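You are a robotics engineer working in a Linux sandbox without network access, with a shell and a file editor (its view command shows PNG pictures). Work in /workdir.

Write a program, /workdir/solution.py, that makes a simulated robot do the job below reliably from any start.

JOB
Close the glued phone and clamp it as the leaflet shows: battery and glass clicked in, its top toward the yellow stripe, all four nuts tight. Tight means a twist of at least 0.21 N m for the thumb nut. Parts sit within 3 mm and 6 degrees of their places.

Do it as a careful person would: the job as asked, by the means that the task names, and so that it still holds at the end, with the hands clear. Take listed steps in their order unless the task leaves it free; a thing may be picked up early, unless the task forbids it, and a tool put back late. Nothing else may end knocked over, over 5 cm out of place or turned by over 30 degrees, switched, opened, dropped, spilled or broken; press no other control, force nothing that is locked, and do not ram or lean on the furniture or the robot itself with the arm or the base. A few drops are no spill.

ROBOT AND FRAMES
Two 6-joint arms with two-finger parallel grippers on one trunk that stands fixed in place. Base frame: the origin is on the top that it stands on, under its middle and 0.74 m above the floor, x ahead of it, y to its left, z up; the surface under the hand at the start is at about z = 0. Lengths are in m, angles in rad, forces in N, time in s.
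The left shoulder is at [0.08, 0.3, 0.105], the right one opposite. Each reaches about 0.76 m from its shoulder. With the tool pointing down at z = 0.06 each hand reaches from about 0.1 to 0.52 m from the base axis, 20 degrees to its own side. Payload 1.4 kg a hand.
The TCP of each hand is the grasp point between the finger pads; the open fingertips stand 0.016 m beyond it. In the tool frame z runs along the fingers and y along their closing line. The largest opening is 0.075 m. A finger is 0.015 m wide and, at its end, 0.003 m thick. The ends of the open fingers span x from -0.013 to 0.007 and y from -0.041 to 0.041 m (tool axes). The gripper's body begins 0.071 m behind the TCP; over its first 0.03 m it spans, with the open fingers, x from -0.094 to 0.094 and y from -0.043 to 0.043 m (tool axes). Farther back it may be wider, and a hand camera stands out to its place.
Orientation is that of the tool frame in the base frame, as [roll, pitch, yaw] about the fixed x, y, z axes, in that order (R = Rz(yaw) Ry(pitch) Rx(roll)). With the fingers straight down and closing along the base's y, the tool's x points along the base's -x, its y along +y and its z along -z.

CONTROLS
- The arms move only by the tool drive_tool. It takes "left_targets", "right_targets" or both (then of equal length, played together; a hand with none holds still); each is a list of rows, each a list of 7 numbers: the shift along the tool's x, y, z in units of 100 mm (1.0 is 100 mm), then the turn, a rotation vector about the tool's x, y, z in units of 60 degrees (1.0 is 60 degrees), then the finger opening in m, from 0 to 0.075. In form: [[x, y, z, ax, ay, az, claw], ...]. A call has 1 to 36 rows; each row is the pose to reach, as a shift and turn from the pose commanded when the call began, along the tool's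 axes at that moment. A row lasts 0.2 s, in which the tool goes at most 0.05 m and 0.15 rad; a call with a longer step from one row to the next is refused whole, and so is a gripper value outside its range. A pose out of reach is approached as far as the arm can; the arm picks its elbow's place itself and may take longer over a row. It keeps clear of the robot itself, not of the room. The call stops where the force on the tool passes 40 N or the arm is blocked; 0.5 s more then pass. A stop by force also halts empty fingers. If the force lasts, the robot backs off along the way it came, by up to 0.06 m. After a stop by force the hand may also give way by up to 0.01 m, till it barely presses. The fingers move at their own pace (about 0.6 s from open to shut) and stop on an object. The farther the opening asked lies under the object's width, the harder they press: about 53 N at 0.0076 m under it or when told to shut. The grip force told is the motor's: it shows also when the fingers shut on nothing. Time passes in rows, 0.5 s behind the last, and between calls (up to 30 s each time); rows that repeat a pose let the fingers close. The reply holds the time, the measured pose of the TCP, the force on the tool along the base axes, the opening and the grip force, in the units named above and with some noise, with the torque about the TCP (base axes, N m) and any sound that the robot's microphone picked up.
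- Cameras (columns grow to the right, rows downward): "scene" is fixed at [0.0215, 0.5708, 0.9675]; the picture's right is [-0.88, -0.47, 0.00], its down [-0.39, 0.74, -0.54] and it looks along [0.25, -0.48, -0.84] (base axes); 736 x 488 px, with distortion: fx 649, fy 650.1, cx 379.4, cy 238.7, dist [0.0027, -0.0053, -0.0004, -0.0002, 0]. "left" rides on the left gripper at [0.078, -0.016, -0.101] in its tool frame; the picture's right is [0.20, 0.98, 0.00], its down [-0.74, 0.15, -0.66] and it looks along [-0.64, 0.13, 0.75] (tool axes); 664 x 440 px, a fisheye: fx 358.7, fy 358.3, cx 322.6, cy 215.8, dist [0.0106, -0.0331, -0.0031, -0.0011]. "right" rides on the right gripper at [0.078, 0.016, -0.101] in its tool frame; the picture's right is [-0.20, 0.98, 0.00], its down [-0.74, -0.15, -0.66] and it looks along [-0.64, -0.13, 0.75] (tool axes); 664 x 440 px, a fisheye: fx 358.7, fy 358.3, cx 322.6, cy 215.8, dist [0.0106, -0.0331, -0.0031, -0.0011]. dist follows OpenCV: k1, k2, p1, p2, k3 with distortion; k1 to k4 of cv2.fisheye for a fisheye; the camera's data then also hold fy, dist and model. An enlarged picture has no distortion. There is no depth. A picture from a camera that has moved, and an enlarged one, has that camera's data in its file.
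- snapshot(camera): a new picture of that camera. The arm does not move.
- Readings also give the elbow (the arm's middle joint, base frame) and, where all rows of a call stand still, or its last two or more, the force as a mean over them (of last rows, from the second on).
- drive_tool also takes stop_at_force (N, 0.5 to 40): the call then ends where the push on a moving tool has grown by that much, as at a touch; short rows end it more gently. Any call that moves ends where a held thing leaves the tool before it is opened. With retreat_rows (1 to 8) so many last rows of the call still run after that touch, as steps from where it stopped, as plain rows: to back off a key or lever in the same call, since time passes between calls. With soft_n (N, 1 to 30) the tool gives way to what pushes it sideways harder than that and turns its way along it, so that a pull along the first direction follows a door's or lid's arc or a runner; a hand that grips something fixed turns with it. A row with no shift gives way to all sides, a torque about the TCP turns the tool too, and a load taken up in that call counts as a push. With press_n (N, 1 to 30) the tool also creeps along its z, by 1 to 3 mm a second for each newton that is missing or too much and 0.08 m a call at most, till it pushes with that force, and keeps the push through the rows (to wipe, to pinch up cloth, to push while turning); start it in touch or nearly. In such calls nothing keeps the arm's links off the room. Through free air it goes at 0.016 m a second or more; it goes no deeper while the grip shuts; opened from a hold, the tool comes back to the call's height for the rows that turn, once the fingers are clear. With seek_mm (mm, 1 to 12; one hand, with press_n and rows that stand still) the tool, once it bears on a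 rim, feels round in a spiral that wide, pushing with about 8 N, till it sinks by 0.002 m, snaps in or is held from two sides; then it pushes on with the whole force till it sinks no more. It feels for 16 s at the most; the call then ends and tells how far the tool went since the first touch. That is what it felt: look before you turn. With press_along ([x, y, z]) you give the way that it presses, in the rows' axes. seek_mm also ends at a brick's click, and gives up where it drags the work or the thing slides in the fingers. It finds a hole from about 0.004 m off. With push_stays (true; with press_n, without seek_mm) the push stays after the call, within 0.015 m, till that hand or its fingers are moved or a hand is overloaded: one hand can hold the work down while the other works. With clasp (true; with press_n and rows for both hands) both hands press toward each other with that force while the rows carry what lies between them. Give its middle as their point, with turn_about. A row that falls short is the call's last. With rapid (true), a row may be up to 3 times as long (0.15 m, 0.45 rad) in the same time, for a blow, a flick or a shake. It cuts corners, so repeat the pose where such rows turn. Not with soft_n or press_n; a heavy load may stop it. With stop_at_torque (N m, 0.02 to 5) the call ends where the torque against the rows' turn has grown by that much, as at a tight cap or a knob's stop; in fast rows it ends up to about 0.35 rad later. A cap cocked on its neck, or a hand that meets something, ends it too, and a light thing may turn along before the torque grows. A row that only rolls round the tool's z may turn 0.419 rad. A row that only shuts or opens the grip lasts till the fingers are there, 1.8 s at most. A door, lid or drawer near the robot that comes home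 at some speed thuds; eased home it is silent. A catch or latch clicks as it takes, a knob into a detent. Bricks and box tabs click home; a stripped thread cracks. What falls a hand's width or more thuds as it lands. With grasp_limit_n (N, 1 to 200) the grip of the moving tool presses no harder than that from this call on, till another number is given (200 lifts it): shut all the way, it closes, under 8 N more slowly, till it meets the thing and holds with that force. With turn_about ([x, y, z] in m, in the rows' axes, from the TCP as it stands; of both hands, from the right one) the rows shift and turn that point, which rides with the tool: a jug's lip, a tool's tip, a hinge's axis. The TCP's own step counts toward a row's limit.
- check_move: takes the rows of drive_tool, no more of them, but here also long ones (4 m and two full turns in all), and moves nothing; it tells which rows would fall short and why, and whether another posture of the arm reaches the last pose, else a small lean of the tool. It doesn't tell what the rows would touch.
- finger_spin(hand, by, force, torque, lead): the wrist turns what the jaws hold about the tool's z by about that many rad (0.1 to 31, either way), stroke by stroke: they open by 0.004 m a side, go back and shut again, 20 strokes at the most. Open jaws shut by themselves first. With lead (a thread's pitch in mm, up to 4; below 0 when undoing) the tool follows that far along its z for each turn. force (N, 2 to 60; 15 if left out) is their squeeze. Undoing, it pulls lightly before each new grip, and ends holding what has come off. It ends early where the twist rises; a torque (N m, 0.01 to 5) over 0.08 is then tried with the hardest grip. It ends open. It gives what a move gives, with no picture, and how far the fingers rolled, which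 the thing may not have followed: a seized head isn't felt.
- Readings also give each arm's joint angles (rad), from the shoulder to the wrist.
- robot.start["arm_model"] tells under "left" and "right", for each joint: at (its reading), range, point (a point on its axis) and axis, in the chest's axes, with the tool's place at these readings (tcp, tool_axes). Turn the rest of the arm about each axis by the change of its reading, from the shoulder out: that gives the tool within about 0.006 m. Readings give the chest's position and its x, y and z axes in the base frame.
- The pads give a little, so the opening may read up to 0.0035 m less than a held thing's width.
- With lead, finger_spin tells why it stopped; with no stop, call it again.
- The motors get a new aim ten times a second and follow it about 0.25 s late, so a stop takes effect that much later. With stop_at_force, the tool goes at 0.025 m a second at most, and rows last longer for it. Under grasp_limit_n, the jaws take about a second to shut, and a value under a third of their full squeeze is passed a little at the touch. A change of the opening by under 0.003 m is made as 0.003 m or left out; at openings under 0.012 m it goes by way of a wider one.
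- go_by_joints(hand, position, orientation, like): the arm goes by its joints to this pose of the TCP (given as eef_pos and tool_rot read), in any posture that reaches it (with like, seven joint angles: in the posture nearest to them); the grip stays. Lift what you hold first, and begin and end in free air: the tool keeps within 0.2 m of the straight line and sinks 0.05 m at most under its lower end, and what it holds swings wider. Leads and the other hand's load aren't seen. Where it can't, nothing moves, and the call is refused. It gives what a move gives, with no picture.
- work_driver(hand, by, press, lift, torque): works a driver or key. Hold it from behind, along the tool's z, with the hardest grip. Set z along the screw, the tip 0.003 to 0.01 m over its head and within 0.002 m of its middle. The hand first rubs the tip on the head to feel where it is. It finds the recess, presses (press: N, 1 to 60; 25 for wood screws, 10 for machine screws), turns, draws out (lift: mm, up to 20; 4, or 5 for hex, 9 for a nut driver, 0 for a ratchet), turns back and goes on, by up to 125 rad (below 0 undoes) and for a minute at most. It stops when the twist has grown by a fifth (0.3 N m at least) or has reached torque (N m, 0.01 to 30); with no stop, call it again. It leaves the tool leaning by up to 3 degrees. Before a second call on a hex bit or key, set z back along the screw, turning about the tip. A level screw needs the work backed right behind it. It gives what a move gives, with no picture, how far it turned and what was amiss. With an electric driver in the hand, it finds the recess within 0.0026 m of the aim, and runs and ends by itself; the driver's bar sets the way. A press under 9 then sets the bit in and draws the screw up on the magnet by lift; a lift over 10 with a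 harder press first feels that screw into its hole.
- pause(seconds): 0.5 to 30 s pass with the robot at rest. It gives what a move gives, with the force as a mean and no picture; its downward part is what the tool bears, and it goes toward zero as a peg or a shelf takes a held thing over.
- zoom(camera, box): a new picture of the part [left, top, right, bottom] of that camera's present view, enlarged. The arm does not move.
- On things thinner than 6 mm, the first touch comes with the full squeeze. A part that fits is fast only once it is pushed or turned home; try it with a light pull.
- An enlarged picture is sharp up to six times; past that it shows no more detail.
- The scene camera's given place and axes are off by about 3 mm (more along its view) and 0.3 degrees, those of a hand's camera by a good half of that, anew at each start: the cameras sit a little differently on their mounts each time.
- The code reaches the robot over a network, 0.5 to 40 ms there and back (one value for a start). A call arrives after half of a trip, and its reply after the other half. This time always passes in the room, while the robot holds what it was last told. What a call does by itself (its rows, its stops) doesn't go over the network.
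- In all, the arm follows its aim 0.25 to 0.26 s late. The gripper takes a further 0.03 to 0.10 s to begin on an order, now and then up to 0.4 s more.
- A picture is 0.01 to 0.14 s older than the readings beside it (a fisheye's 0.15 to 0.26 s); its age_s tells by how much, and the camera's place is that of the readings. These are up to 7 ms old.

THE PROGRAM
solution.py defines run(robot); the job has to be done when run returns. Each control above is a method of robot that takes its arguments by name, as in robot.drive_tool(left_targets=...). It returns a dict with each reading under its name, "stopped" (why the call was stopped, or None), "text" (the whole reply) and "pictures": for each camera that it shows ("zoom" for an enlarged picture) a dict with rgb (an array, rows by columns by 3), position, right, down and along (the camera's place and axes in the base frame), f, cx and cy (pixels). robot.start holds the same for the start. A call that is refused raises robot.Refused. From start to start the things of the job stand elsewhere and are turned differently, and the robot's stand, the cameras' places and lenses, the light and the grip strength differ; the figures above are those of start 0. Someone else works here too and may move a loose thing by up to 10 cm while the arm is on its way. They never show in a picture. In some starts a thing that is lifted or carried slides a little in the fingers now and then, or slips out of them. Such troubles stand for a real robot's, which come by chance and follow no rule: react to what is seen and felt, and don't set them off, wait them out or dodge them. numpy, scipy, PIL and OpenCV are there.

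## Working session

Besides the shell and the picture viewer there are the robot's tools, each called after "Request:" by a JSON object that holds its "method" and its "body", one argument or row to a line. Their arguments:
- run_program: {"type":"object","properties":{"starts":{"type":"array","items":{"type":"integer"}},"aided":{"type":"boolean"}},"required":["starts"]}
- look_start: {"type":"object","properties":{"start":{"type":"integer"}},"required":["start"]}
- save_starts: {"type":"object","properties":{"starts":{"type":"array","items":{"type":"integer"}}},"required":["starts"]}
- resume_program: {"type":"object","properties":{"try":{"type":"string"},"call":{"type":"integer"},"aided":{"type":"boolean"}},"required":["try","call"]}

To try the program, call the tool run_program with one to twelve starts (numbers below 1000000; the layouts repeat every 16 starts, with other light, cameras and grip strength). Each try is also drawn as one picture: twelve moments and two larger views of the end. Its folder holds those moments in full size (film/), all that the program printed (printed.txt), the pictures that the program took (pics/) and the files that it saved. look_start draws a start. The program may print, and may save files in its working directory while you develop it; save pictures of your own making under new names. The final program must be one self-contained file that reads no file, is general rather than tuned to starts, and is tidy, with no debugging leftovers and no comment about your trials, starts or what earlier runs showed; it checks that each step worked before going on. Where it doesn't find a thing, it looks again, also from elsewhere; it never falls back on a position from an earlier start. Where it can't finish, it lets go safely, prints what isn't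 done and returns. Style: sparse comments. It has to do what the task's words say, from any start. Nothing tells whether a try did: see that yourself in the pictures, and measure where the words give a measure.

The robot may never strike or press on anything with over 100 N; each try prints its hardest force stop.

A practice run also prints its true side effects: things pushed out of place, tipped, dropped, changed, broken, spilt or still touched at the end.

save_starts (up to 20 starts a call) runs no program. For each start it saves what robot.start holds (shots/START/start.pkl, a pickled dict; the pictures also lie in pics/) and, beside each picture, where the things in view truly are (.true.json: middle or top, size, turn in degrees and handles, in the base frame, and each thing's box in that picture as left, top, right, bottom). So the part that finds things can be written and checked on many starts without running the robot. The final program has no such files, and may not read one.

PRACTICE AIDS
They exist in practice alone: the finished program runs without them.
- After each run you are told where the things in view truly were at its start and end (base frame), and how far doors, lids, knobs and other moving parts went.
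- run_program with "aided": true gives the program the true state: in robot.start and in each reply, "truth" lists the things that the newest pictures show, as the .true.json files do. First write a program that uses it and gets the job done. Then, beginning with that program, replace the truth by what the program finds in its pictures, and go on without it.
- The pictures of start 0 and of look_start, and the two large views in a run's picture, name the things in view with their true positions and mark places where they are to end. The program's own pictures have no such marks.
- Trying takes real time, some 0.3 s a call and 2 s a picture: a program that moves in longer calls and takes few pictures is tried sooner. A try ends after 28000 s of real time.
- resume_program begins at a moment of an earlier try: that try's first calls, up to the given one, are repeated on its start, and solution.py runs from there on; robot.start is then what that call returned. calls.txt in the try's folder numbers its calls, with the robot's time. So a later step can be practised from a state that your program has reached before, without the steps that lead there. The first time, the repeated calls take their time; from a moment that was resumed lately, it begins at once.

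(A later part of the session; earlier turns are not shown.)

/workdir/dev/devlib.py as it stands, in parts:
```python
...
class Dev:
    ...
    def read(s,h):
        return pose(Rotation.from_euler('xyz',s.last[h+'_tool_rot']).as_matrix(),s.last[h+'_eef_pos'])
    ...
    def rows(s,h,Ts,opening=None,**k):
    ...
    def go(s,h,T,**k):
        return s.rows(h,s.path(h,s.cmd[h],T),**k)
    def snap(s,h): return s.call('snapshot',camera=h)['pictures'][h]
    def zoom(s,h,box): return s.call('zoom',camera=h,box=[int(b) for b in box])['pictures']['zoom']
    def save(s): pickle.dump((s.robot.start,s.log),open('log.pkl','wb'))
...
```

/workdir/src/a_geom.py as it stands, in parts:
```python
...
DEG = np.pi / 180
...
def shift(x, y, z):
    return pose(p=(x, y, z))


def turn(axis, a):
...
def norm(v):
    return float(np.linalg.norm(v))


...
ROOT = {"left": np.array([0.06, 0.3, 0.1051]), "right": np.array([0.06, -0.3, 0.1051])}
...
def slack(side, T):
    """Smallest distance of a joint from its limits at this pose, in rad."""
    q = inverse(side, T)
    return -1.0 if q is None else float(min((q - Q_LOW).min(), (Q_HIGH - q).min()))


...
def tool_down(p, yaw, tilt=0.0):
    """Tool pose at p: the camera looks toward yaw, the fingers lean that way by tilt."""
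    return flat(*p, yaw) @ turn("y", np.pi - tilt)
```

Request:
{"method": "run_program", "body": {
  "starts": [12,13,14,8,10,6,28,29],
  "aided": true
}}

```text
start 12: the program ran to its end; ended at 53 s after 69 calls; force stops 0; side effects: none; picture: runs/005_start12/film.png
truly, at the start (base frame, m): clamp base middle [0.317, -0.124, 0.03], turned 0.0 degrees; end cradle middle [0.47, -0.097, 0.011], turned -34.0 degrees; end cradle middle [0.477, -0.212, 0.011], turned -9.0 degrees; stop sleeve middle [0.263, -0.008, 0.014], turned -9.0 degrees; stop sleeve middle [0.182, 0.067, 0.014], turned -131.0 degrees; stop sleeve middle [0.177, -0.233, 0.014], turned 94.0 degrees; stop sleeve middle [0.226, -0.584, 0.014], turned 100.0 degrees; clamp bar middle [0.252, 0.115, 0.005], turned 174.0 degrees; clamp bar middle [0.341, -0.584, 0.005], turned 96.0 degrees; glued phone middle [0.363, 0.091, 0.016], turned -89.0 degrees; pressure pad middle [0.376, -0.484, 0.019], turned -82.0 degrees; thumb nut middle [0.081, -0.137, 0.008], turned 121.0 degrees; thumb nut middle [0.179, 0.218, 0.008], turned -131.0 degrees; thumb nut middle [0.319, -0.685, 0.008], turned 83.0 degrees; thumb nut middle [0.092, -0.513, 0.008], turned 44.0 degrees; slim battery pack middle [0.263, -0.354, 0.014], turned -102.0 degrees
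truly, at the end (base frame, m): clamp base middle [0.317, -0.124, 0.03], turned 0.0 degrees; end cradle middle [0.47, -0.097, 0.011], turned -34.0 degrees; end cradle middle [0.477, -0.212, 0.011], turned -9.0 degrees; stop sleeve middle [0.263, -0.008, 0.014], turned -9.0 degrees; stop sleeve middle [0.182, 0.067, 0.014], turned -131.0 degrees; stop sleeve middle [0.177, -0.233, 0.014], turned 94.0 degrees; stop sleeve middle [0.226, -0.584, 0.014], turned 100.0 degrees; clamp bar middle [0.252, 0.115, 0.005], turned 174.0 degrees; clamp bar middle [0.341, -0.584, 0.005], turned 96.0 degrees; glued phone middle [0.363, 0.091, 0.016], turned -89.0 degrees; pressure pad middle [0.376, -0.484, 0.019], turned -82.0 degrees; thumb nut middle [0.081, -0.137, 0.008], turned 121.0 degrees; thumb nut middle [0.179, 0.218, 0.008], turned -131.0 degrees; thumb nut middle [0.319, -0.685, 0.008], turned 83.0 degrees; thumb nut middle [0.092, -0.513, 0.008], turned 44.0 degrees; slim battery pack middle [0.263, -0.354, 0.014], turned -102.0 degrees
STOP stopped in row 6 (left hand): the arm was blocked; the commanded pose is now the measured one
left 16
STOP stopped in row 18 (left hand): the arm was blocked; the commanded pose is now the measured one
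right 16
111.60486912727356

start 13: the program ran to its end; ended at 57 s after 69 calls; force stops 0; side effects: none; picture: runs/005_start13/film.png
truly, at the start (base frame, m): clamp base middle [0.328, 0.017, 0.03], turned 19.0 degrees; end cradle middle [0.165, 0.409, 0.011], turned 81.0 degrees; end cradle middle [0.149, -0.315, 0.011], turned 170.0 degrees; stop sleeve middle [0.168, -0.086, 0.014], turned -51.0 degrees; stop sleeve middle [0.491, 0.015, 0.014], turned -7.0 degrees; stop sleeve middle [0.474, -0.043, 0.014], turned 40.0 degrees; stop sleeve middle [0.116, -0.113, 0.014], turned 161.0 degrees; clamp bar middle [0.434, 0.376, 0.005], turned -97.0 degrees; clamp bar middle [0.371, -0.441, 0.005], turned 85.0 degrees; glued phone middle [0.388, 0.25, 0.016], turned -99.0 degrees; pressure pad middle [0.474, -0.405, 0.013], turned -20.0 degrees; thumb nut middle [0.223, 0.276, 0.008], turned 0.0 degrees; thumb nut middle [0.312, 0.471, 0.008], turned 54.0 degrees; thumb nut middle [0.31, -0.341, 0.008], turned -149.0 degrees; thumb nut middle [0.233, -0.163, 0.008], turned -155.0 degrees; slim battery pack middle [0.377, -0.197, 0.014], turned -87.0 degrees
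truly, at the end (base frame, m): clamp base middle [0.328, 0.017, 0.03], turned 19.0 degrees; end cradle middle [0.165, 0.409, 0.011], turned 81.0 degrees; end cradle middle [0.149, -0.315, 0.011], turned 170.0 degrees; stop sleeve middle [0.168, -0.086, 0.014], turned -51.0 degrees; stop sleeve middle [0.491, 0.015, 0.014], turned -7.0 degrees; stop sleeve middle [0.474, -0.043, 0.014], turned 40.0 degrees; clamp bar middle [0.434, 0.376, 0.005], turned -97.0 degrees; clamp bar middle [0.371, -0.441, 0.005], turned 85.0 degrees; glued phone middle [0.388, 0.25, 0.016], turned -99.0 degrees; pressure pad middle [0.474, -0.405, 0.013], turned -20.0 degrees; thumb nut middle [0.223, 0.276, 0.008], turned 0.0 degrees; thumb nut middle [0.312, 0.471, 0.008], turned 54.0 degrees; thumb nut middle [0.31, -0.341, 0.008], turned -149.0 degrees; thumb nut middle [0.233, -0.163, 0.008], turned -155.0 degrees; slim battery pack middle [0.377, -0.197, 0.014], turned -87.0 degrees; front glass middle [0.483, 0.235, 0.014], turned -99.0 degrees
left 16
right 16
117.27986645698547

start 14: the program ran to its end; ended at 60 s after 69 calls; force stops 0; side effects: none; picture: runs/005_start14/film.png
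truly, at the start (base frame, m): clamp base middle [0.372, 0.115, 0.03], turned 85.0 degrees; end cradle middle [0.236, 0.134, 0.011], turned -64.0 degrees; end cradle middle [0.3, -0.052, 0.011], turned -94.0 degrees; stop sleeve middle [0.479, 0.569, 0.014], turned -5.0 degrees; stop sleeve middle [0.398, 0.535, 0.014], turned 109.0 degrees; stop sleeve middle [0.191, -0.116, 0.014], turned -32.0 degrees; stop sleeve middle [0.245, 0.059, 0.014], turned 156.0 degrees; clamp bar middle [0.239, 0.299, 0.005], turned 0.0 degrees; clamp bar middle [0.485, -0.276, 0.005], turned -116.0 degrees; glued phone middle [0.37, 0.366, 0.016], turned -77.0 degrees; pressure pad middle [0.32, -0.196, 0.016], turned 162.0 degrees; thumb nut middle [0.497, 0.089, 0.008], turned -94.0 degrees; thumb nut middle [0.185, 0.451, 0.008], turned -62.0 degrees; thumb nut middle [0.122, -0.026, 0.008], turned -52.0 degrees; thumb nut middle [0.22, -0.318, 0.008], turned -36.0 degrees; slim battery pack middle [0.406, -0.105, 0.014], turned -90.0 degrees
truly, at the end (base frame, m): clamp base middle [0.372, 0.115, 0.03], turned 85.0 degrees; end cradle middle [0.236, 0.134, 0.011], turned -64.0 degrees; end cradle middle [0.3, -0.052, 0.011], turned -94.0 degrees; stop sleeve middle [0.479, 0.569, 0.014], turned -5.0 degrees; stop sleeve middle [0.398, 0.535, 0.014], turned 109.0 degrees; stop sleeve middle [0.191, -0.116, 0.014], turned -32.0 degrees; stop sleeve middle [0.245, 0.059, 0.014], turned 156.0 degrees; clamp bar middle [0.239, 0.299, 0.005], turned 0.0 degrees; clamp bar middle [0.485, -0.276, 0.005], turned -116.0 degrees; glued phone middle [0.37, 0.366, 0.016], turned -77.0 degrees; pressure pad middle [0.32, -0.196, 0.016], turned 162.0 degrees; thumb nut middle [0.497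, 0.089, 0.008], turned -94.0 degrees; thumb nut middle [0.185, 0.451, 0.008], turned -62.0 degrees; thumb nut middle [0.122, -0.026, 0.008], turned -52.0 degrees; thumb nut middle [0.22, -0.318, 0.008], turned -36.0 degrees; slim battery pack middle [0.406, -0.105, 0.014], turned -90.0 degrees
left 16
right 16
109.17251086235046

start 8: the program ran to its end; ended at 58 s after 69 calls; force stops 0; side effects: none; picture: runs/005_start8/film.png
truly, at the start (base frame, m): clamp base middle [0.205, -0.069, 0.03], turned -159.0 degrees; end cradle middle [0.231, 0.159, 0.011], turned 90.0 degrees; end cradle middle [0.198, -0.332, 0.011], turned -123.0 degrees; stop sleeve middle [0.275, 0.347, 0.014], turned 179.0 degrees; stop sleeve middle [0.231, 0.091, 0.014], turned -67.0 degrees; stop sleeve middle [0.323, -0.476, 0.014], turned -124.0 degrees; stop sleeve middle [0.205, -0.202, 0.014], turned -96.0 degrees; clamp bar middle [0.411, 0.372, 0.005], turned 28.0 degrees; clamp bar middle [0.213, -0.454, 0.005], turned 56.0 degrees; glued phone middle [0.415, 0.172, 0.016], turned -90.0 degrees; pressure pad middle [0.501, -0.02, 0.013], turned -90.0 degrees; thumb nut middle [0.354, 0.024, 0.008], turned 29.0 degrees; thumb nut middle [0.368, -0.094, 0.008], turned -24.0 degrees; thumb nut middle [0.428, -0.045, 0.008], turned 172.0 degrees; thumb nut middle [0.473, -0.502, 0.008], turned 125.0 degrees; slim battery pack middle [0.379, -0.307, 0.014], turned -93.0 degrees
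truly, at the end (base frame, m): clamp base middle [0.205, -0.069, 0.03], turned -159.0 degrees; end cradle middle [0.231, 0.159, 0.011], turned 90.0 degrees; end cradle middle [0.198, -0.332, 0.011], turned -123.0 degrees; stop sleeve middle [0.275, 0.347, 0.014], turned 179.0 degrees; stop sleeve middle [0.231, 0.091, 0.014], turned -67.0 degrees; stop sleeve middle [0.323, -0.476, 0.014], turned -124.0 degrees; stop sleeve middle [0.205, -0.202, 0.014], turned -96.0 degrees; clamp bar middle [0.411, 0.372, 0.005], turned 28.0 degrees; clamp bar middle [0.213, -0.454, 0.005], turned 56.0 degrees; glued phone middle [0.415, 0.172, 0.016], turned -90.0 degrees; pressure pad middle [0.501, -0.02, 0.013], turned -90.0 degrees; thumb nut middle [0.354, 0.024, 0.008], turned 29.0 degrees; thumb nut middle [0.368, -0.094, 0.008], turned -24.0 degrees; thumb nut middle [0.428, -0.045, 0.008], turned 172.0 degrees; thumb nut middle [0.473, -0.502, 0.008], turned 125.0 degrees; slim battery pack middle [0.379, -0.307, 0.014], turned -93.0 degrees
left 16
right 16
113.44605350494385

start 10: the program ran to its end; ended at 56 s after 69 calls; force stops 0; side effects: none; picture: runs/005_start10/film.png
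truly, at the start (base frame, m): clamp base middle [0.358, 0.023, 0.03], turned -86.0 degrees; end cradle middle [0.25, 0.166, 0.011], turned 98.0 degrees; end cradle middle [0.515, 0.003, 0.011], turned 117.0 degrees; stop sleeve middle [0.13, 0.24, 0.014], turned 1.0 degrees; stop sleeve middle [0.464, 0.098, 0.014], turned 176.0 degrees; stop sleeve middle [0.242, 0.081, 0.014], turned -3.0 degrees; stop sleeve middle [0.221, -0.236, 0.014], turned -89.0 degrees; clamp bar middle [0.427, 0.502, 0.005], turned 80.0 degrees; clamp bar middle [0.354, -0.447, 0.005], turned 39.0 degrees; glued phone middle [0.392, 0.267, 0.016], turned -87.0 degrees; pressure pad middle [0.291, -0.395, 0.02], turned -91.0 degrees; thumb nut middle [0.196, 0.317, 0.008], turned -133.0 degrees; thumb nut middle [0.262, 0.29, 0.008], turned -102.0 degrees; thumb nut middle [0.233, 0.023, 0.008], turned -12.0 degrees; thumb nut middle [0.167, -0.03, 0.008], turned -160.0 degrees; slim battery pack middle [0.393, -0.191, 0.014], turned -98.0 degrees
truly, at the end (base frame, m): clamp base middle [0.358, 0.023, 0.03], turned -86.0 degrees; end cradle middle [0.25, 0.166, 0.011], turned 98.0 degrees; end cradle middle [0.515, 0.003, 0.011], turned 117.0 degrees; stop sleeve middle [0.13, 0.24, 0.014], turned 1.0 degrees; stop sleeve middle [0.464, 0.098, 0.014], turned 176.0 degrees; stop sleeve middle [0.242, 0.081, 0.014], turned -3.0 degrees; stop sleeve middle [0.221, -0.236, 0.014], turned -89.0 degrees; clamp bar middle [0.427, 0.502, 0.005], turned 80.0 degrees; clamp bar middle [0.354, -0.447, 0.005], turned 39.0 degrees; glued phone middle [0.392, 0.267, 0.016], turned -87.0 degrees; pressure pad middle [0.291, -0.395, 0.02], turned -91.0 degrees; thumb nut middle [0.196, 0.317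, 0.008], turned -133.0 degrees; thumb nut middle [0.262, 0.29, 0.008], turned -102.0 degrees; thumb nut middle [0.233, 0.023, 0.008], turned -12.0 degrees; thumb nut middle [0.167, -0.03, 0.008], turned -160.0 degrees; slim battery pack middle [0.393, -0.191, 0.014], turned -98.0 degrees
left 16
right 16
110.07649564743042

start 6: the program ran to its end; ended at 57 s after 69 calls; force stops 0; side effects: none; picture: runs/005_start6/film.png
truly, at the start (base frame, m): clamp base middle [0.376, 0.052, 0.03], turned -166.0 degrees; end cradle middle [0.14, -0.018, 0.011], turned -85.0 degrees; end cradle middle [0.26, -0.117, 0.011], turned -11.0 degrees; stop sleeve middle [0.159, 0.056, 0.014], turned -67.0 degrees; stop sleeve middle [0.295, 0.217, 0.014], turned 81.0 degrees; stop sleeve middle [0.181, -0.192, 0.014], turned 25.0 degrees; stop sleeve middle [0.487, -0.363, 0.014], turned 108.0 degrees; clamp bar middle [0.288, 0.458, 0.005], turned -131.0 degrees; clamp bar middle [0.356, -0.318, 0.005], turned -93.0 degrees; glued phone middle [0.413, 0.265, 0.016], turned -90.0 degrees; pressure pad middle [0.339, -0.319, 0.023], turned -135.0 degrees; thumb nut middle [0.439, 0.447, 0.008], turned 47.0 degrees; thumb nut middle [0.196, 0.226, 0.008], turned -89.0 degrees; thumb nut middle [0.532, -0.018, 0.008], turned -86.0 degrees; thumb nut middle [0.256, -0.246, 0.008], turned -135.0 degrees; slim battery pack middle [0.403, -0.17, 0.014], turned -93.0 degrees
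truly, at the end (base frame, m): clamp base middle [0.376, 0.052, 0.03], turned -166.0 degrees; end cradle middle [0.14, -0.018, 0.011], turned -85.0 degrees; end cradle middle [0.26, -0.117, 0.011], turned -11.0 degrees; stop sleeve middle [0.159, 0.056, 0.014], turned -67.0 degrees; stop sleeve middle [0.295, 0.217, 0.014], turned 81.0 degrees; stop sleeve middle [0.181, -0.192, 0.014], turned 25.0 degrees; stop sleeve middle [0.487, -0.363, 0.014], turned 108.0 degrees; clamp bar middle [0.288, 0.458, 0.005], turned -131.0 degrees; clamp bar middle [0.356, -0.318, 0.005], turned -93.0 degrees; glued phone middle [0.413, 0.265, 0.016], turned -90.0 degrees; pressure pad middle [0.339, -0.319, 0.023], turned -135.0 degrees; thumb nut middle [0.439, 0.447, 0.008], turned 47.0 degrees; thumb nut middle [0.196, 0.226, 0.008], turned -89.0 degrees; thumb nut middle [0.532, -0.018, 0.008], turned -86.0 degrees; thumb nut middle [0.256, -0.246, 0.008], turned -135.0 degrees; slim battery pack middle [0.403, -0.17, 0.014], turned -93.0 degrees
left 16
right 16
115.2496600151062

start 28: the program ran to its end; ended at 56 s after 69 calls; force stops 0; side effects: none; picture: runs/005_start28/film.png
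truly, at the start (base frame, m): clamp base middle [0.317, -0.124, 0.03], turned 0.0 degrees; end cradle middle [0.47, -0.097, 0.011], turned -34.0 degrees; end cradle middle [0.477, -0.212, 0.011], turned -9.0 degrees; stop sleeve middle [0.263, -0.008, 0.014], turned -9.0 degrees; stop sleeve middle [0.182, 0.067, 0.014], turned -131.0 degrees; stop sleeve middle [0.177, -0.233, 0.014], turned 94.0 degrees; stop sleeve middle [0.226, -0.584, 0.014], turned 100.0 degrees; clamp bar middle [0.252, 0.115, 0.005], turned 174.0 degrees; clamp bar middle [0.341, -0.584, 0.005], turned 96.0 degrees; glued phone middle [0.363, 0.091, 0.016], turned -89.0 degrees; pressure pad middle [0.376, -0.484, 0.019], turned -82.0 degrees; thumb nut middle [0.081, -0.137, 0.008], turned 121.0 degrees; thumb nut middle [0.179, 0.218, 0.008], turned -131.0 degrees; thumb nut middle [0.319, -0.685, 0.008], turned 83.0 degrees; thumb nut middle [0.092, -0.513, 0.008], turned 44.0 degrees; slim battery pack middle [0.263, -0.354, 0.014], turned -102.0 degrees
truly, at the end (base frame, m): clamp base middle [0.317, -0.124, 0.03], turned 0.0 degrees; end cradle middle [0.47, -0.097, 0.011], turned -34.0 degrees; end cradle middle [0.477, -0.212, 0.011], turned -9.0 degrees; stop sleeve middle [0.263, -0.008, 0.014], turned -9.0 degrees; stop sleeve middle [0.182, 0.067, 0.014], turned -131.0 degrees; stop sleeve middle [0.177, -0.233, 0.014], turned 94.0 degrees; stop sleeve middle [0.226, -0.584, 0.014], turned 100.0 degrees; clamp bar middle [0.252, 0.115, 0.005], turned 174.0 degrees; clamp bar middle [0.341, -0.584, 0.005], turned 96.0 degrees; glued phone middle [0.363, 0.091, 0.016], turned -89.0 degrees; pressure pad middle [0.376, -0.484, 0.019], turned -82.0 degrees; thumb nut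 middle [0.081, -0.137, 0.008], turned 121.0 degrees; thumb nut middle [0.179, 0.218, 0.008], turned -131.0 degrees; thumb nut middle [0.319, -0.685, 0.008], turned 83.0 degrees; thumb nut middle [0.092, -0.513, 0.008], turned 44.0 degrees; slim battery pack middle [0.263, -0.354, 0.014], turned -102.0 degrees
STOP stopped in row 6 (left hand): the arm was blocked (hand on something outside); the commanded pose is now the measured one
left 16
STOP stopped in row 18 (left hand): the arm was blocked (forearm on something outside); the commanded pose is now the measured one
right 16
111.35126447677612

start 29: the program ran to its end; ended at 55 s after 69 calls; force stops 0; side effects: none; picture: runs/005_start29/film.png
truly, at the start (base frame, m): clamp base middle [0.328, 0.017, 0.03], turned 19.0 degrees; end cradle middle [0.165, 0.409, 0.011], turned 81.0 degrees; end cradle middle [0.149, -0.315, 0.011], turned 170.0 degrees; stop sleeve middle [0.168, -0.086, 0.014], turned -51.0 degrees; stop sleeve middle [0.491, 0.015, 0.014], turned -7.0 degrees; stop sleeve middle [0.474, -0.043, 0.014], turned 40.0 degrees; stop sleeve middle [0.116, -0.113, 0.014], turned 161.0 degrees; clamp bar middle [0.434, 0.376, 0.005], turned -97.0 degrees; clamp bar middle [0.371, -0.441, 0.005], turned 85.0 degrees; glued phone middle [0.388, 0.25, 0.016], turned -99.0 degrees; pressure pad middle [0.474, -0.405, 0.013], turned -20.0 degrees; thumb nut middle [0.223, 0.276, 0.008], turned 0.0 degrees; thumb nut middle [0.312, 0.471, 0.008], turned 54.0 degrees; thumb nut middle [0.31, -0.341, 0.008], turned -149.0 degrees; thumb nut middle [0.233, -0.163, 0.008], turned -155.0 degrees; slim battery pack middle [0.377, -0.197, 0.014], turned -87.0 degrees
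truly, at the end (base frame, m): clamp base middle [0.328, 0.017, 0.03], turned 19.0 degrees; end cradle middle [0.165, 0.409, 0.011], turned 81.0 degrees; end cradle middle [0.149, -0.315, 0.011], turned 170.0 degrees; stop sleeve middle [0.168, -0.086, 0.014], turned -51.0 degrees; stop sleeve middle [0.491, 0.015, 0.014], turned -7.0 degrees; stop sleeve middle [0.474, -0.043, 0.014], turned 40.0 degrees; stop sleeve middle [0.116, -0.113, 0.014], turned 161.0 degrees; clamp bar middle [0.434, 0.376, 0.005], turned -97.0 degrees; clamp bar middle [0.371, -0.441, 0.005], turned 85.0 degrees; glued phone middle [0.388, 0.25, 0.016], turned -99.0 degrees; pressure pad middle [0.474, -0.405, 0.013], turned -20.0 degrees; thumb nut middle [0.223, 0.276, 0.008], turned 0.0 degrees; thumb nut middle [0.312, 0.471, 0.008], turned 54.0 degrees; thumb nut middle [0.31, -0.341, 0.008], turned -149.0 degrees; thumb nut middle [0.233, -0.163, 0.008], turned -155.0 degrees; slim battery pack middle [0.377, -0.197, 0.014], turned -87.0 degrees
left 16
right 16
113.60139298439026
```

```bash
cd /workdir; tail -n 3 runs/*/printed.txt | tail -40; ls -la --time-style=full-iso runs/*/log.pkl
```

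```text
==> runs/005_start10/printed.txt <==
left 16
right 16
110.07649564743042

==> runs/005_start12/printed.txt <==
STOP stopped in row 18 (left hand): the arm was blocked; the commanded pose is now the measured one
right 16
111.60486912727356

==> runs/005_start13/printed.txt <==
left 16
right 16
117.27986645698547

==> runs/005_start14/printed.txt <==
left 16
right 16
109.17251086235046

==> runs/005_start28/printed.txt <==
STOP stopped in row 18 (left hand): the arm was blocked (forearm on something outside); the commanded pose is now the measured one
right 16
111.35126447677612

==> runs/005_start29/printed.txt <==
left 16
right 16
113.60139298439026

==> runs/005_start6/printed.txt <==
left 16
right 16
115.2496600151062

==> runs/005_start8/printed.txt <==
left 16
right 16
113.44605350494385
-rw-r--r-- 1 agent agent   221726 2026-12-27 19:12:19.820827459 +0000 runs/004_start0/log.pkl
-rw-r--r-- 1 agent agent   222054 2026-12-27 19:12:21.990315780 +0000 runs/004_start1/log.pkl
-rw-r--r-- 1 agent agent 32244351 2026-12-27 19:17:56.296683433 +0000 runs/005_start10/log.pkl
-rw-r--r-- 1 agent agent 32246964 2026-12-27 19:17:32.800682442 +0000 runs/005_start12/log.pkl
-rw-r--r-- 1 agent agent 32244547 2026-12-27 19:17:38.356682676 +0000 runs/005_start13/log.pkl
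-rw-r--r-- 1 agent agent 32245266 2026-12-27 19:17:52.460683271 +0000 runs/005_start14/log.pkl
-rw-r--r-- 1 agent agent 32247038 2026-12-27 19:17:56.168683428 +0000 runs/005_start28/log.pkl
-rw-r--r-- 1 agent agent 32244438 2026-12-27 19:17:32.392682425 +0000 runs/005_start29/log.pkl
-rw-r--r-- 1 agent agent 32244832 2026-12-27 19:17:35.064682537 +0000 runs/005_start6/log.pkl
-rw-r--r-- 1 agent agent 32245124 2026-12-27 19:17:56.868683457 +0000 runs/005_start8/log.pkl
```

View /workdir/runs/005_start12/film.png

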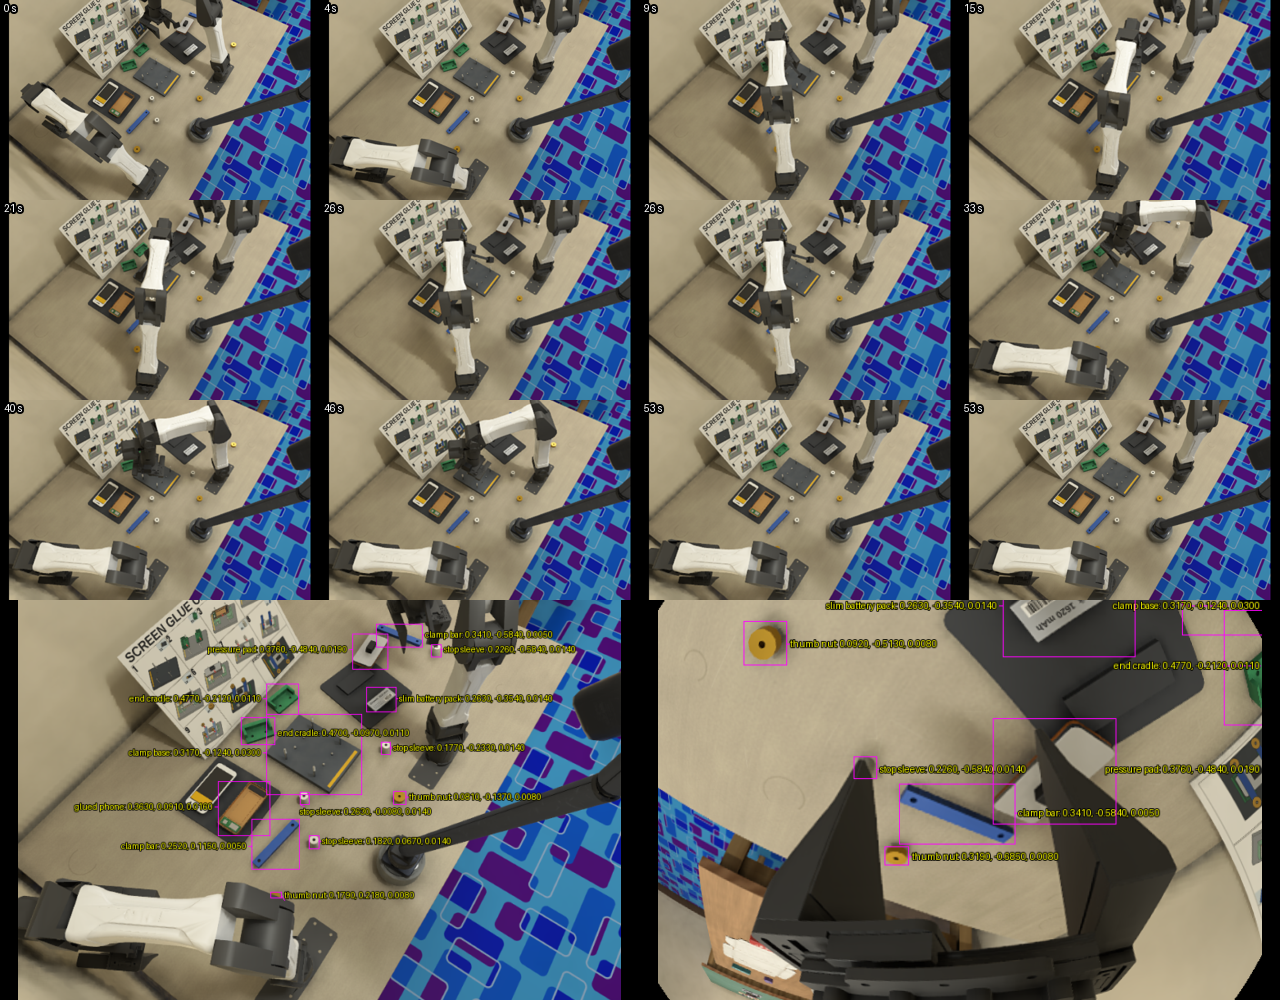

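```bash
cd /workdir; df -h /workdir | tail -1; free -g | head -2; python3 -c "
import cv2,numpy as np,glob
f=sorted(glob.glob('runs/005_start13/pics/*left.png'))[1:5]+sorted(glob.glob('runs/005_start13/pics/*right.png'))[1:3]
ims=[cv2.imread(n) for n in f]
cv2.imwrite('pics/a.png',np.vstack([np.hstack(ims[:3]),np.hstack(ims[3:])]))
"; which gcc g++ cc; python3 -c "import numba" ; python3 -c "import matplotlib; print('mpl')"
```

```text
/dev/vda        252G  1.9G   80G   3% /
               total        used        free      shared  buff/cache   available
Mem:               3           0           3           0           0           3which: no gcc in (/usr/local/sbin:/usr/local/bin:/usr/sbin:/usr/bin:/sbin:/bin)
which: no g++ in (/usr/local/sbin:/usr/local/bin:/usr/sbin:/usr/bin:/sbin:/bin)
which: no cc in (/usr/local/sbin:/usr/local/bin:/usr/sbin:/usr/bin:/sbin:/bin)
Traceback (most recent call last):
  File "<string>", line 1, in <module>
    import numba
ModuleNotFoundError: No module named 'numba'
Traceback (most recent call last):
  File "<string>", line 1, in <module>
    import matplotlib; print('mpl')
    ^^^^^^^^^^^^^^^^^
ModuleNotFoundError: No module named 'matplotlib'
```

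View /workdir/pics/a.png

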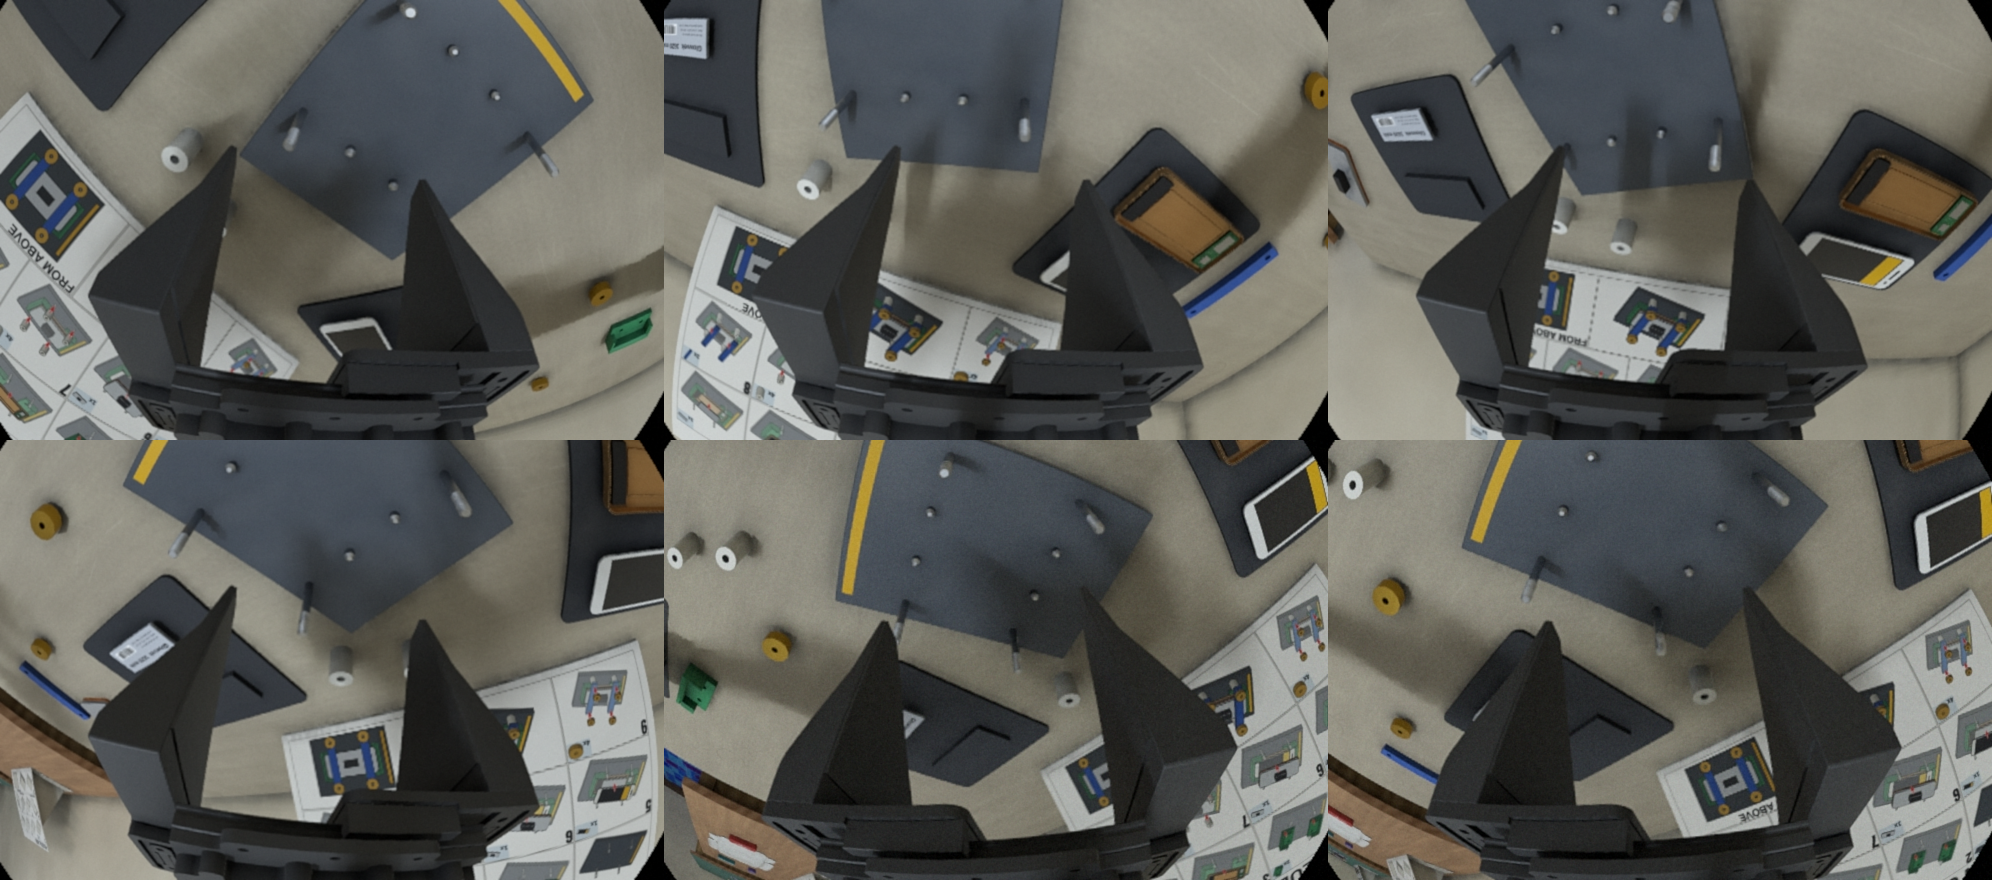

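```bash
cd /workdir; cat >> dev/devlib.py <<'E'
def park(h):
    g=1 if h=='left' else -1
    a=(0 if h=='left' else -35)*DEG
    return tool_down((0.06+0.17*np.cos(a),g*0.3+0.17*np.sin(a),0.15),a)
def proj(pic,P):
    R=np.array([pic['right'],pic['down'],pic['along']]); X=(np.atleast_2d(P)-pic['position'])@R.T
    x=X[:,:2]/X[:,2:]
    if pic.get('model')=='fisheye':
        r=np.linalg.norm(x,axis=1,keepdims=True); t=np.arctan(r); k=pic['dist']
        x=x/r*t*(1+k[0]*t**2+k[1]*t**4+k[2]*t**6+k[3]*t**8)
    return x*[pic['f'],pic.get('fy',pic['f'])]+[pic['cx'],pic['cy']]
def boxat(uv,w,W,H):
    h=w*H/W; x=np.clip(uv[0]-w/2,0,W-w); y=np.clip(uv[1]-h/2,0,H-h); return [x,y,x+w,y+h]
E
cat > solution.py <<'E'
exec(open('/workdir/dev/devlib.py').read())
def run(robot):
    d=Dev(robot); rng=np.random.default_rng(1)
    for h in d.cmd: d.go(h,park(h))
    sc=d.snap('scene'); truth=d.log[-1]['r']['truth']
    seen=set()
    for t in truth:
        if t['name'] in('thumb nut','stop sleeve') and t['name'] in seen: continue
        seen.add(t['name'])
        uv=proj(sc,t['centre'])[0]
        if not(0<uv[0]<736 and 0<uv[1]<488): continue
        d.zoom('scene',boxat(uv,150 if 'base' in t['name'] else 120,736,488)); d.log[-1]['what']=t
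    seen=set()
    for h in d.cmd:
      for t in truth:
        c=np.array(t['centre']); az=np.arctan2(*(c-ROOT[h])[1::-1])
        if t['name'] in seen or 'board' in t['name']: continue
        Ts=[]
        for dy in(-70,0,70):
            yaw=az+dy*DEG
            z=0.1 if 'base' in t['name'] else 0.085
            for tilt in (0,5,10,15):
                p=c+0.0*np.array([np.cos(yaw),np.sin(yaw),0]); p[2]=z
                T=shift(*p)@turn('z',az)@turn('y',-tilt*DEG)@turn('z',-az)@tool_down((0,0,0),yaw)
                if slack(h,T)>0.02 and p[0]<0.5 and p[1]<0.36 and 0.2<norm((c-ROOT[h])[:2]) and (p[1]>0)==(h=='left'): Ts.append(T); break
        if len(Ts)<3: continue
        seen.add(t['name'])
        for T in Ts:
            d.go(h,T); p=d.snap(h); d.log[-1]['what']=t
            uv=proj(p,c)[0]
            d.zoom(h,boxat(uv,{'thumb nut':130,'stop sleeve':130,'end cradle':220,'clamp base':450}.get(t['name'],330),664,440)); d.log[-1]['what']=t
      d.go(h,park(h))
    h='right'
    d.go(h,tool_down((0.3,-0.2,0.12),0))
    for o in(0.075,0.058,0.034,0.02,0.0):
        d.rows(h,[d.cmd[h]]*3,opening=o); d.snap(h); d.log[-1]['what']={'name':'fingers'}
        uv=proj(sc,d.read(h)[:3,3]+[0,0,0.04])[0]
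        if o in(0.075,0.02): d.zoom('scene',boxat(uv,200,736,488)); d.log[-1]['what']={'name':'fingers'}
    d.save()
E
```

```text
(no output)
```

Request:
{"method": "run_program", "body": {
  "starts": [2,4,3],
  "aided": true
}}

```text
start 2: the program ran to its end; ended at 95 s after 110 calls; force stops 0; side effects: none; picture: runs/006_start2/film.png
truly, at the start (base frame, m): clamp base middle [0.438, -0.102, 0.03], turned 163.0 degrees; end cradle middle [0.234, 0.033, 0.011], turned -168.0 degrees; end cradle middle [0.154, -0.151, 0.011], turned -80.0 degrees; stop sleeve middle [0.374, 0.026, 0.014], turned 99.0 degrees; stop sleeve middle [0.61, 0.271, 0.014], turned -105.0 degrees; stop sleeve middle [0.127, -0.396, 0.014], turned -4.0 degrees; clamp bar middle [0.48, 0.381, 0.005], turned 37.0 degrees; clamp bar middle [0.32, -0.416, 0.005], turned -90.0 degrees; glued phone middle [0.39, 0.155, 0.016], turned -89.0 degrees; pressure pad middle [0.435, -0.486, 0.013], turned 34.0 degrees; thumb nut middle [0.279, -0.192, 0.008], turned -52.0 degrees; thumb nut middle [0.264, 0.212, 0.008], turned 122.0 degrees; thumb nut middle [0.174, -0.309, 0.008], turned -55.0 degrees; thumb nut middle [0.172, -0.507, 0.008], turned 18.0 degrees; slim battery pack middle [0.378, -0.303, 0.014], turned -89.0 degrees; front glass middle [0.486, 0.157, 0.014], turned -89.0 degrees
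truly, at the end (base frame, m): clamp base middle [0.438, -0.102, 0.03], turned 163.0 degrees; end cradle middle [0.234, 0.033, 0.011], turned -168.0 degrees; end cradle middle [0.154, -0.151, 0.011], turned -80.0 degrees; stop sleeve middle [0.374, 0.026, 0.014], turned 99.0 degrees; stop sleeve middle [0.61, 0.271, 0.014], turned -105.0 degrees; stop sleeve middle [0.127, -0.396, 0.014], turned -4.0 degrees; stop sleeve middle [0.162, -0.056, 0.014], turned 27.0 degrees; clamp bar middle [0.48, 0.381, 0.005], turned 37.0 degrees; clamp bar middle [0.32, -0.416, 0.005], turned -90.0 degrees; glued phone middle [0.39, 0.155, 0.016], turned -89.0 degrees; pressure pad middle [0.395, -0.528, 0.013], turned 34.0 degrees; thumb nut middle [0.279, -0.192, 0.008], turned -52.0 degrees; thumb nut middle [0.264, 0.212, 0.008], turned 122.0 degrees; thumb nut middle [0.174, -0.309, 0.008], turned -55.0 degrees; thumb nut middle [0.172, -0.507, 0.008], turned 18.0 degrees; slim battery pack middle [0.378, -0.303, 0.014], turned -89.0 degrees

start 4: the program ran to its end; ended at 87 s after 100 calls; force stops 0; side effects: none; picture: runs/006_start4/film.png
truly, at the start (base frame, m): clamp base middle [0.406, -0.15, 0.03], turned -94.0 degrees; end cradle middle [0.203, -0.044, 0.011], turned 24.0 degrees; end cradle middle [0.232, -0.455, 0.011], turned 168.0 degrees; stop sleeve middle [0.219, -0.227, 0.014], turned 126.0 degrees; stop sleeve middle [0.24, 0.038, 0.014], turned -170.0 degrees; stop sleeve middle [0.227, -0.352, 0.014], turned -114.0 degrees; clamp bar middle [0.364, 0.292, 0.005], turned 54.0 degrees; clamp bar middle [0.094, -0.487, 0.005], turned -152.0 degrees; glued phone middle [0.412, 0.065, 0.016], turned -92.0 degrees; pressure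 pad middle [0.345, -0.495, 0.016], turned -69.0 degrees; thumb nut middle [0.264, -0.174, 0.008], turned 160.0 degrees; thumb nut middle [0.316, 0.008, 0.008], turned 1.0 degrees; thumb nut middle [0.429, -0.632, 0.008], turned -148.0 degrees; thumb nut middle [0.292, -0.252, 0.008], turned -99.0 degrees; slim battery pack middle [0.368, -0.373, 0.014], turned -88.0 degrees; front glass middle [0.508, 0.061, 0.014], turned -92.0 degrees
truly, at the end (base frame, m): clamp base middle [0.406, -0.15, 0.03], turned -94.0 degrees; end cradle middle [0.203, -0.044, 0.011], turned 24.0 degrees; end cradle middle [0.232, -0.455, 0.011], turned 168.0 degrees; stop sleeve middle [0.219, -0.227, 0.014], turned 126.0 degrees; stop sleeve middle [0.24, 0.038, 0.014], turned -170.0 degrees; stop sleeve middle [0.227, -0.352, 0.014], turned -114.0 degrees; stop sleeve middle [0.551, -0.519, 0.014], turned 136.0 degrees; clamp bar middle [0.364, 0.292, 0.005], turned 54.0 degrees; glued phone middle [0.412, 0.065, 0.016], turned -92.0 degrees; pressure pad middle [0.345, -0.495, 0.016], turned -69.0 degrees; thumb nut middle [0.264, -0.174, 0.008], turned 160.0 degrees; thumb nut middle [0.316, 0.008, 0.008], turned 1.0 degrees; thumb nut middle [0.429, -0.632, 0.008], turned -148.0 degrees; thumb nut middle [0.292, -0.252, 0.008], turned -99.0 degrees; slim battery pack middle [0.368, -0.373, 0.014], turned -88.0 degrees; front glass middle [0.508, 0.061, 0.014], turned -92.0 degrees

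start 3: the program ran to its end; ended at 88 s after 100 calls; force stops 0; side effects: none; picture: runs/006_start3/film.png
truly, at the start (base frame, m): clamp base middle [0.409, 0.011, 0.03], turned 7.0 degrees; end cradle middle [0.203, 0.437, 0.011], turned -5.0 degrees; end cradle middle [0.253, 0.177, 0.011], turned 122.0 degrees; stop sleeve middle [0.365, 0.43, 0.014], turned 147.0 degrees; stop sleeve middle [0.456, 0.427, 0.014], turned -115.0 degrees; stop sleeve middle [0.292, -0.407, 0.014], turned 81.0 degrees; stop sleeve middle [0.226, -0.308, 0.014], turned 48.0 degrees; clamp bar middle [0.297, 0.558, 0.005], turned 155.0 degrees; clamp bar middle [0.167, -0.179, 0.005], turned -41.0 degrees; glued phone middle [0.384, 0.262, 0.016], turned -92.0 degrees; pressure pad middle [0.429, -0.412, 0.013], turned -113.0 degrees; thumb nut middle [0.264, -0.081, 0.008], turned -87.0 degrees; thumb nut middle [0.433, 0.127, 0.008], turned 129.0 degrees; thumb nut middle [0.201, 0.099, 0.008], turned 176.0 degrees; thumb nut middle [0.279, -0.331, 0.008], turned 35.0 degrees; slim battery pack middle [0.4, -0.234, 0.014], turned -81.0 degrees
truly, at the end (base frame, m): clamp base middle [0.409, 0.011, 0.03], turned 7.0 degrees; end cradle middle [0.203, 0.437, 0.011], turned -5.0 degrees; end cradle middle [0.253, 0.177, 0.011], turned 122.0 degrees; stop sleeve middle [0.365, 0.43, 0.014], turned 147.0 degrees; stop sleeve middle [0.456, 0.427, 0.014], turned -115.0 degrees; stop sleeve middle [0.292, -0.407, 0.014], turned 81.0 degrees; stop sleeve middle [0.226, -0.308, 0.014], turned 48.0 degrees; clamp bar middle [0.297, 0.558, 0.005], turned 155.0 degrees; clamp bar middle [0.167, -0.179, 0.005], turned -41.0 degrees; glued phone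 middle [0.384, 0.262, 0.016], turned -92.0 degrees; pressure pad middle [0.429, -0.412, 0.013], turned -113.0 degrees; thumb nut middle [0.264, -0.081, 0.008], turned -87.0 degrees; thumb nut middle [0.433, 0.127, 0.008], turned 129.0 degrees; thumb nut middle [0.201, 0.099, 0.008], turned 176.0 degrees; thumb nut middle [0.279, -0.331, 0.008], turned 35.0 degrees; slim battery pack middle [0.4, -0.234, 0.014], turned -81.0 degrees
```

```bash
cd /workdir; cat > dev/sheet.py <<'E'
import cv2,numpy as np,pickle
def sheet(ims,name,cols=3,w=660):
    ims=[cv2.resize(i,(w,int(w*2/3)),interpolation=cv2.INTER_AREA if i.shape[1]>w else cv2.INTER_CUBIC) for i in ims]
    while len(ims)%cols: ims.append(ims[0]*0)
    cv2.imwrite(name,np.vstack([np.hstack(ims[i:i+cols]) for i in range(0,len(ims),cols)])[...,::-1])
E
cat > dev/t2.py <<'E'
exec(open('/workdir/dev/sheet.py').read())
import collections
D=collections.defaultdict(list)
for s in (2,4,3):
    st,log=pickle.load(open(f'runs/006_start{s}/log.pkl','rb'))
    for l in log:
        if 'what' in l and (l['name']=='zoom' or l['what']['name']=='fingers'):
            D[l['what']['name']].append((s,l['args']['camera'],list(l['r']['pictures'].values())[0]['rgb']))
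for k,v in D.items(): print(k,[(a,b) for a,b,c in v])
g=lambda n,idx:[D[n][i][2] for i in idx]
sheet(g('end cradle',[0,1,2,3,4,5,6,10,11]),'pics/a.png')
sheet(g('glued phone',[0,1,2,4])+g('front glass',[0,1,2])+g('slim battery pack',[0,1]),'pics/b.png')
sheet(g('thumb nut',[0,1,2])+g('stop sleeve',[0,1])+g('clamp bar',[1,2])+g('pressure pad',[0,1]),'pics/c.png')
sheet(g('fingers',[0,1,2,3,4,5,6,15,19]),'pics/d.png')
E
python3 dev/t2.py
```

```text
clamp base [(2, 'scene'), (2, 'right'), (2, 'right'), (2, 'right'), (4, 'scene'), (4, 'right'), (4, 'right'), (4, 'right'), (3, 'scene'), (3, 'left'), (3, 'left'), (3, 'left')]
end cradle [(2, 'scene'), (2, 'scene'), (2, 'left'), (2, 'left'), (2, 'left'), (4, 'scene'), (4, 'scene'), (4, 'right'), (4, 'right'), (4, 'right'), (3, 'scene'), (3, 'scene'), (3, 'left'), (3, 'left'), (3, 'left')]
stop sleeve [(2, 'scene'), (2, 'left'), (2, 'left'), (2, 'left'), (4, 'scene'), (4, 'left'), (4, 'left'), (4, 'left'), (3, 'scene'), (3, 'right'), (3, 'right'), (3, 'right')]
clamp bar [(2, 'scene'), (2, 'scene'), (2, 'right'), (2, 'right'), (2, 'right'), (4, 'scene'), (4, 'scene'), (4, 'left'), (4, 'left'), (4, 'left'), (3, 'scene')]
glued phone [(2, 'scene'), (2, 'left'), (2, 'left'), (2, 'left'), (4, 'scene'), (4, 'left'), (4, 'left'), (4, 'left'), (3, 'scene'), (3, 'left'), (3, 'left'), (3, 'left')]
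pressure pad [(2, 'scene'), (2, 'right'), (2, 'right'), (2, 'right'), (4, 'scene'), (4, 'right'), (4, 'right'), (4, 'right'), (3, 'scene'), (3, 'right'), (3, 'right'), (3, 'right')]
thumb nut [(2, 'scene'), (2, 'left'), (2, 'left'), (2, 'left'), (4, 'scene'), (4, 'left'), (4, 'left'), (4, 'left'), (3, 'scene'), (3, 'left'), (3, 'left'), (3, 'left')]
slim battery pack [(2, 'scene'), (2, 'right'), (2, 'right'), (2, 'right'), (4, 'scene'), (4, 'right'), (4, 'right'), (4, 'right'), (3, 'scene'), (3, 'right'), (3, 'right'), (3, 'right')]
front glass [(2, 'scene'), (2, 'left'), (2, 'left'), (2, 'left'), (3, 'scene'), (3, 'left'), (3, 'left'), (3, 'left')]
fingers [(2, 'right'), (2, 'scene'), (2, 'right'), (2, 'right'), (2, 'right'), (2, 'scene'), (2, 'right'), (4, 'right'), (4, 'scene'), (4, 'right'), (4, 'right'), (4, 'right'), (4, 'scene'), (4, 'right'), (3, 'right'), (3, 'scene'), (3, 'right'), (3, 'right'), (3, 'right'), (3, 'scene'), (3, 'right')]
```

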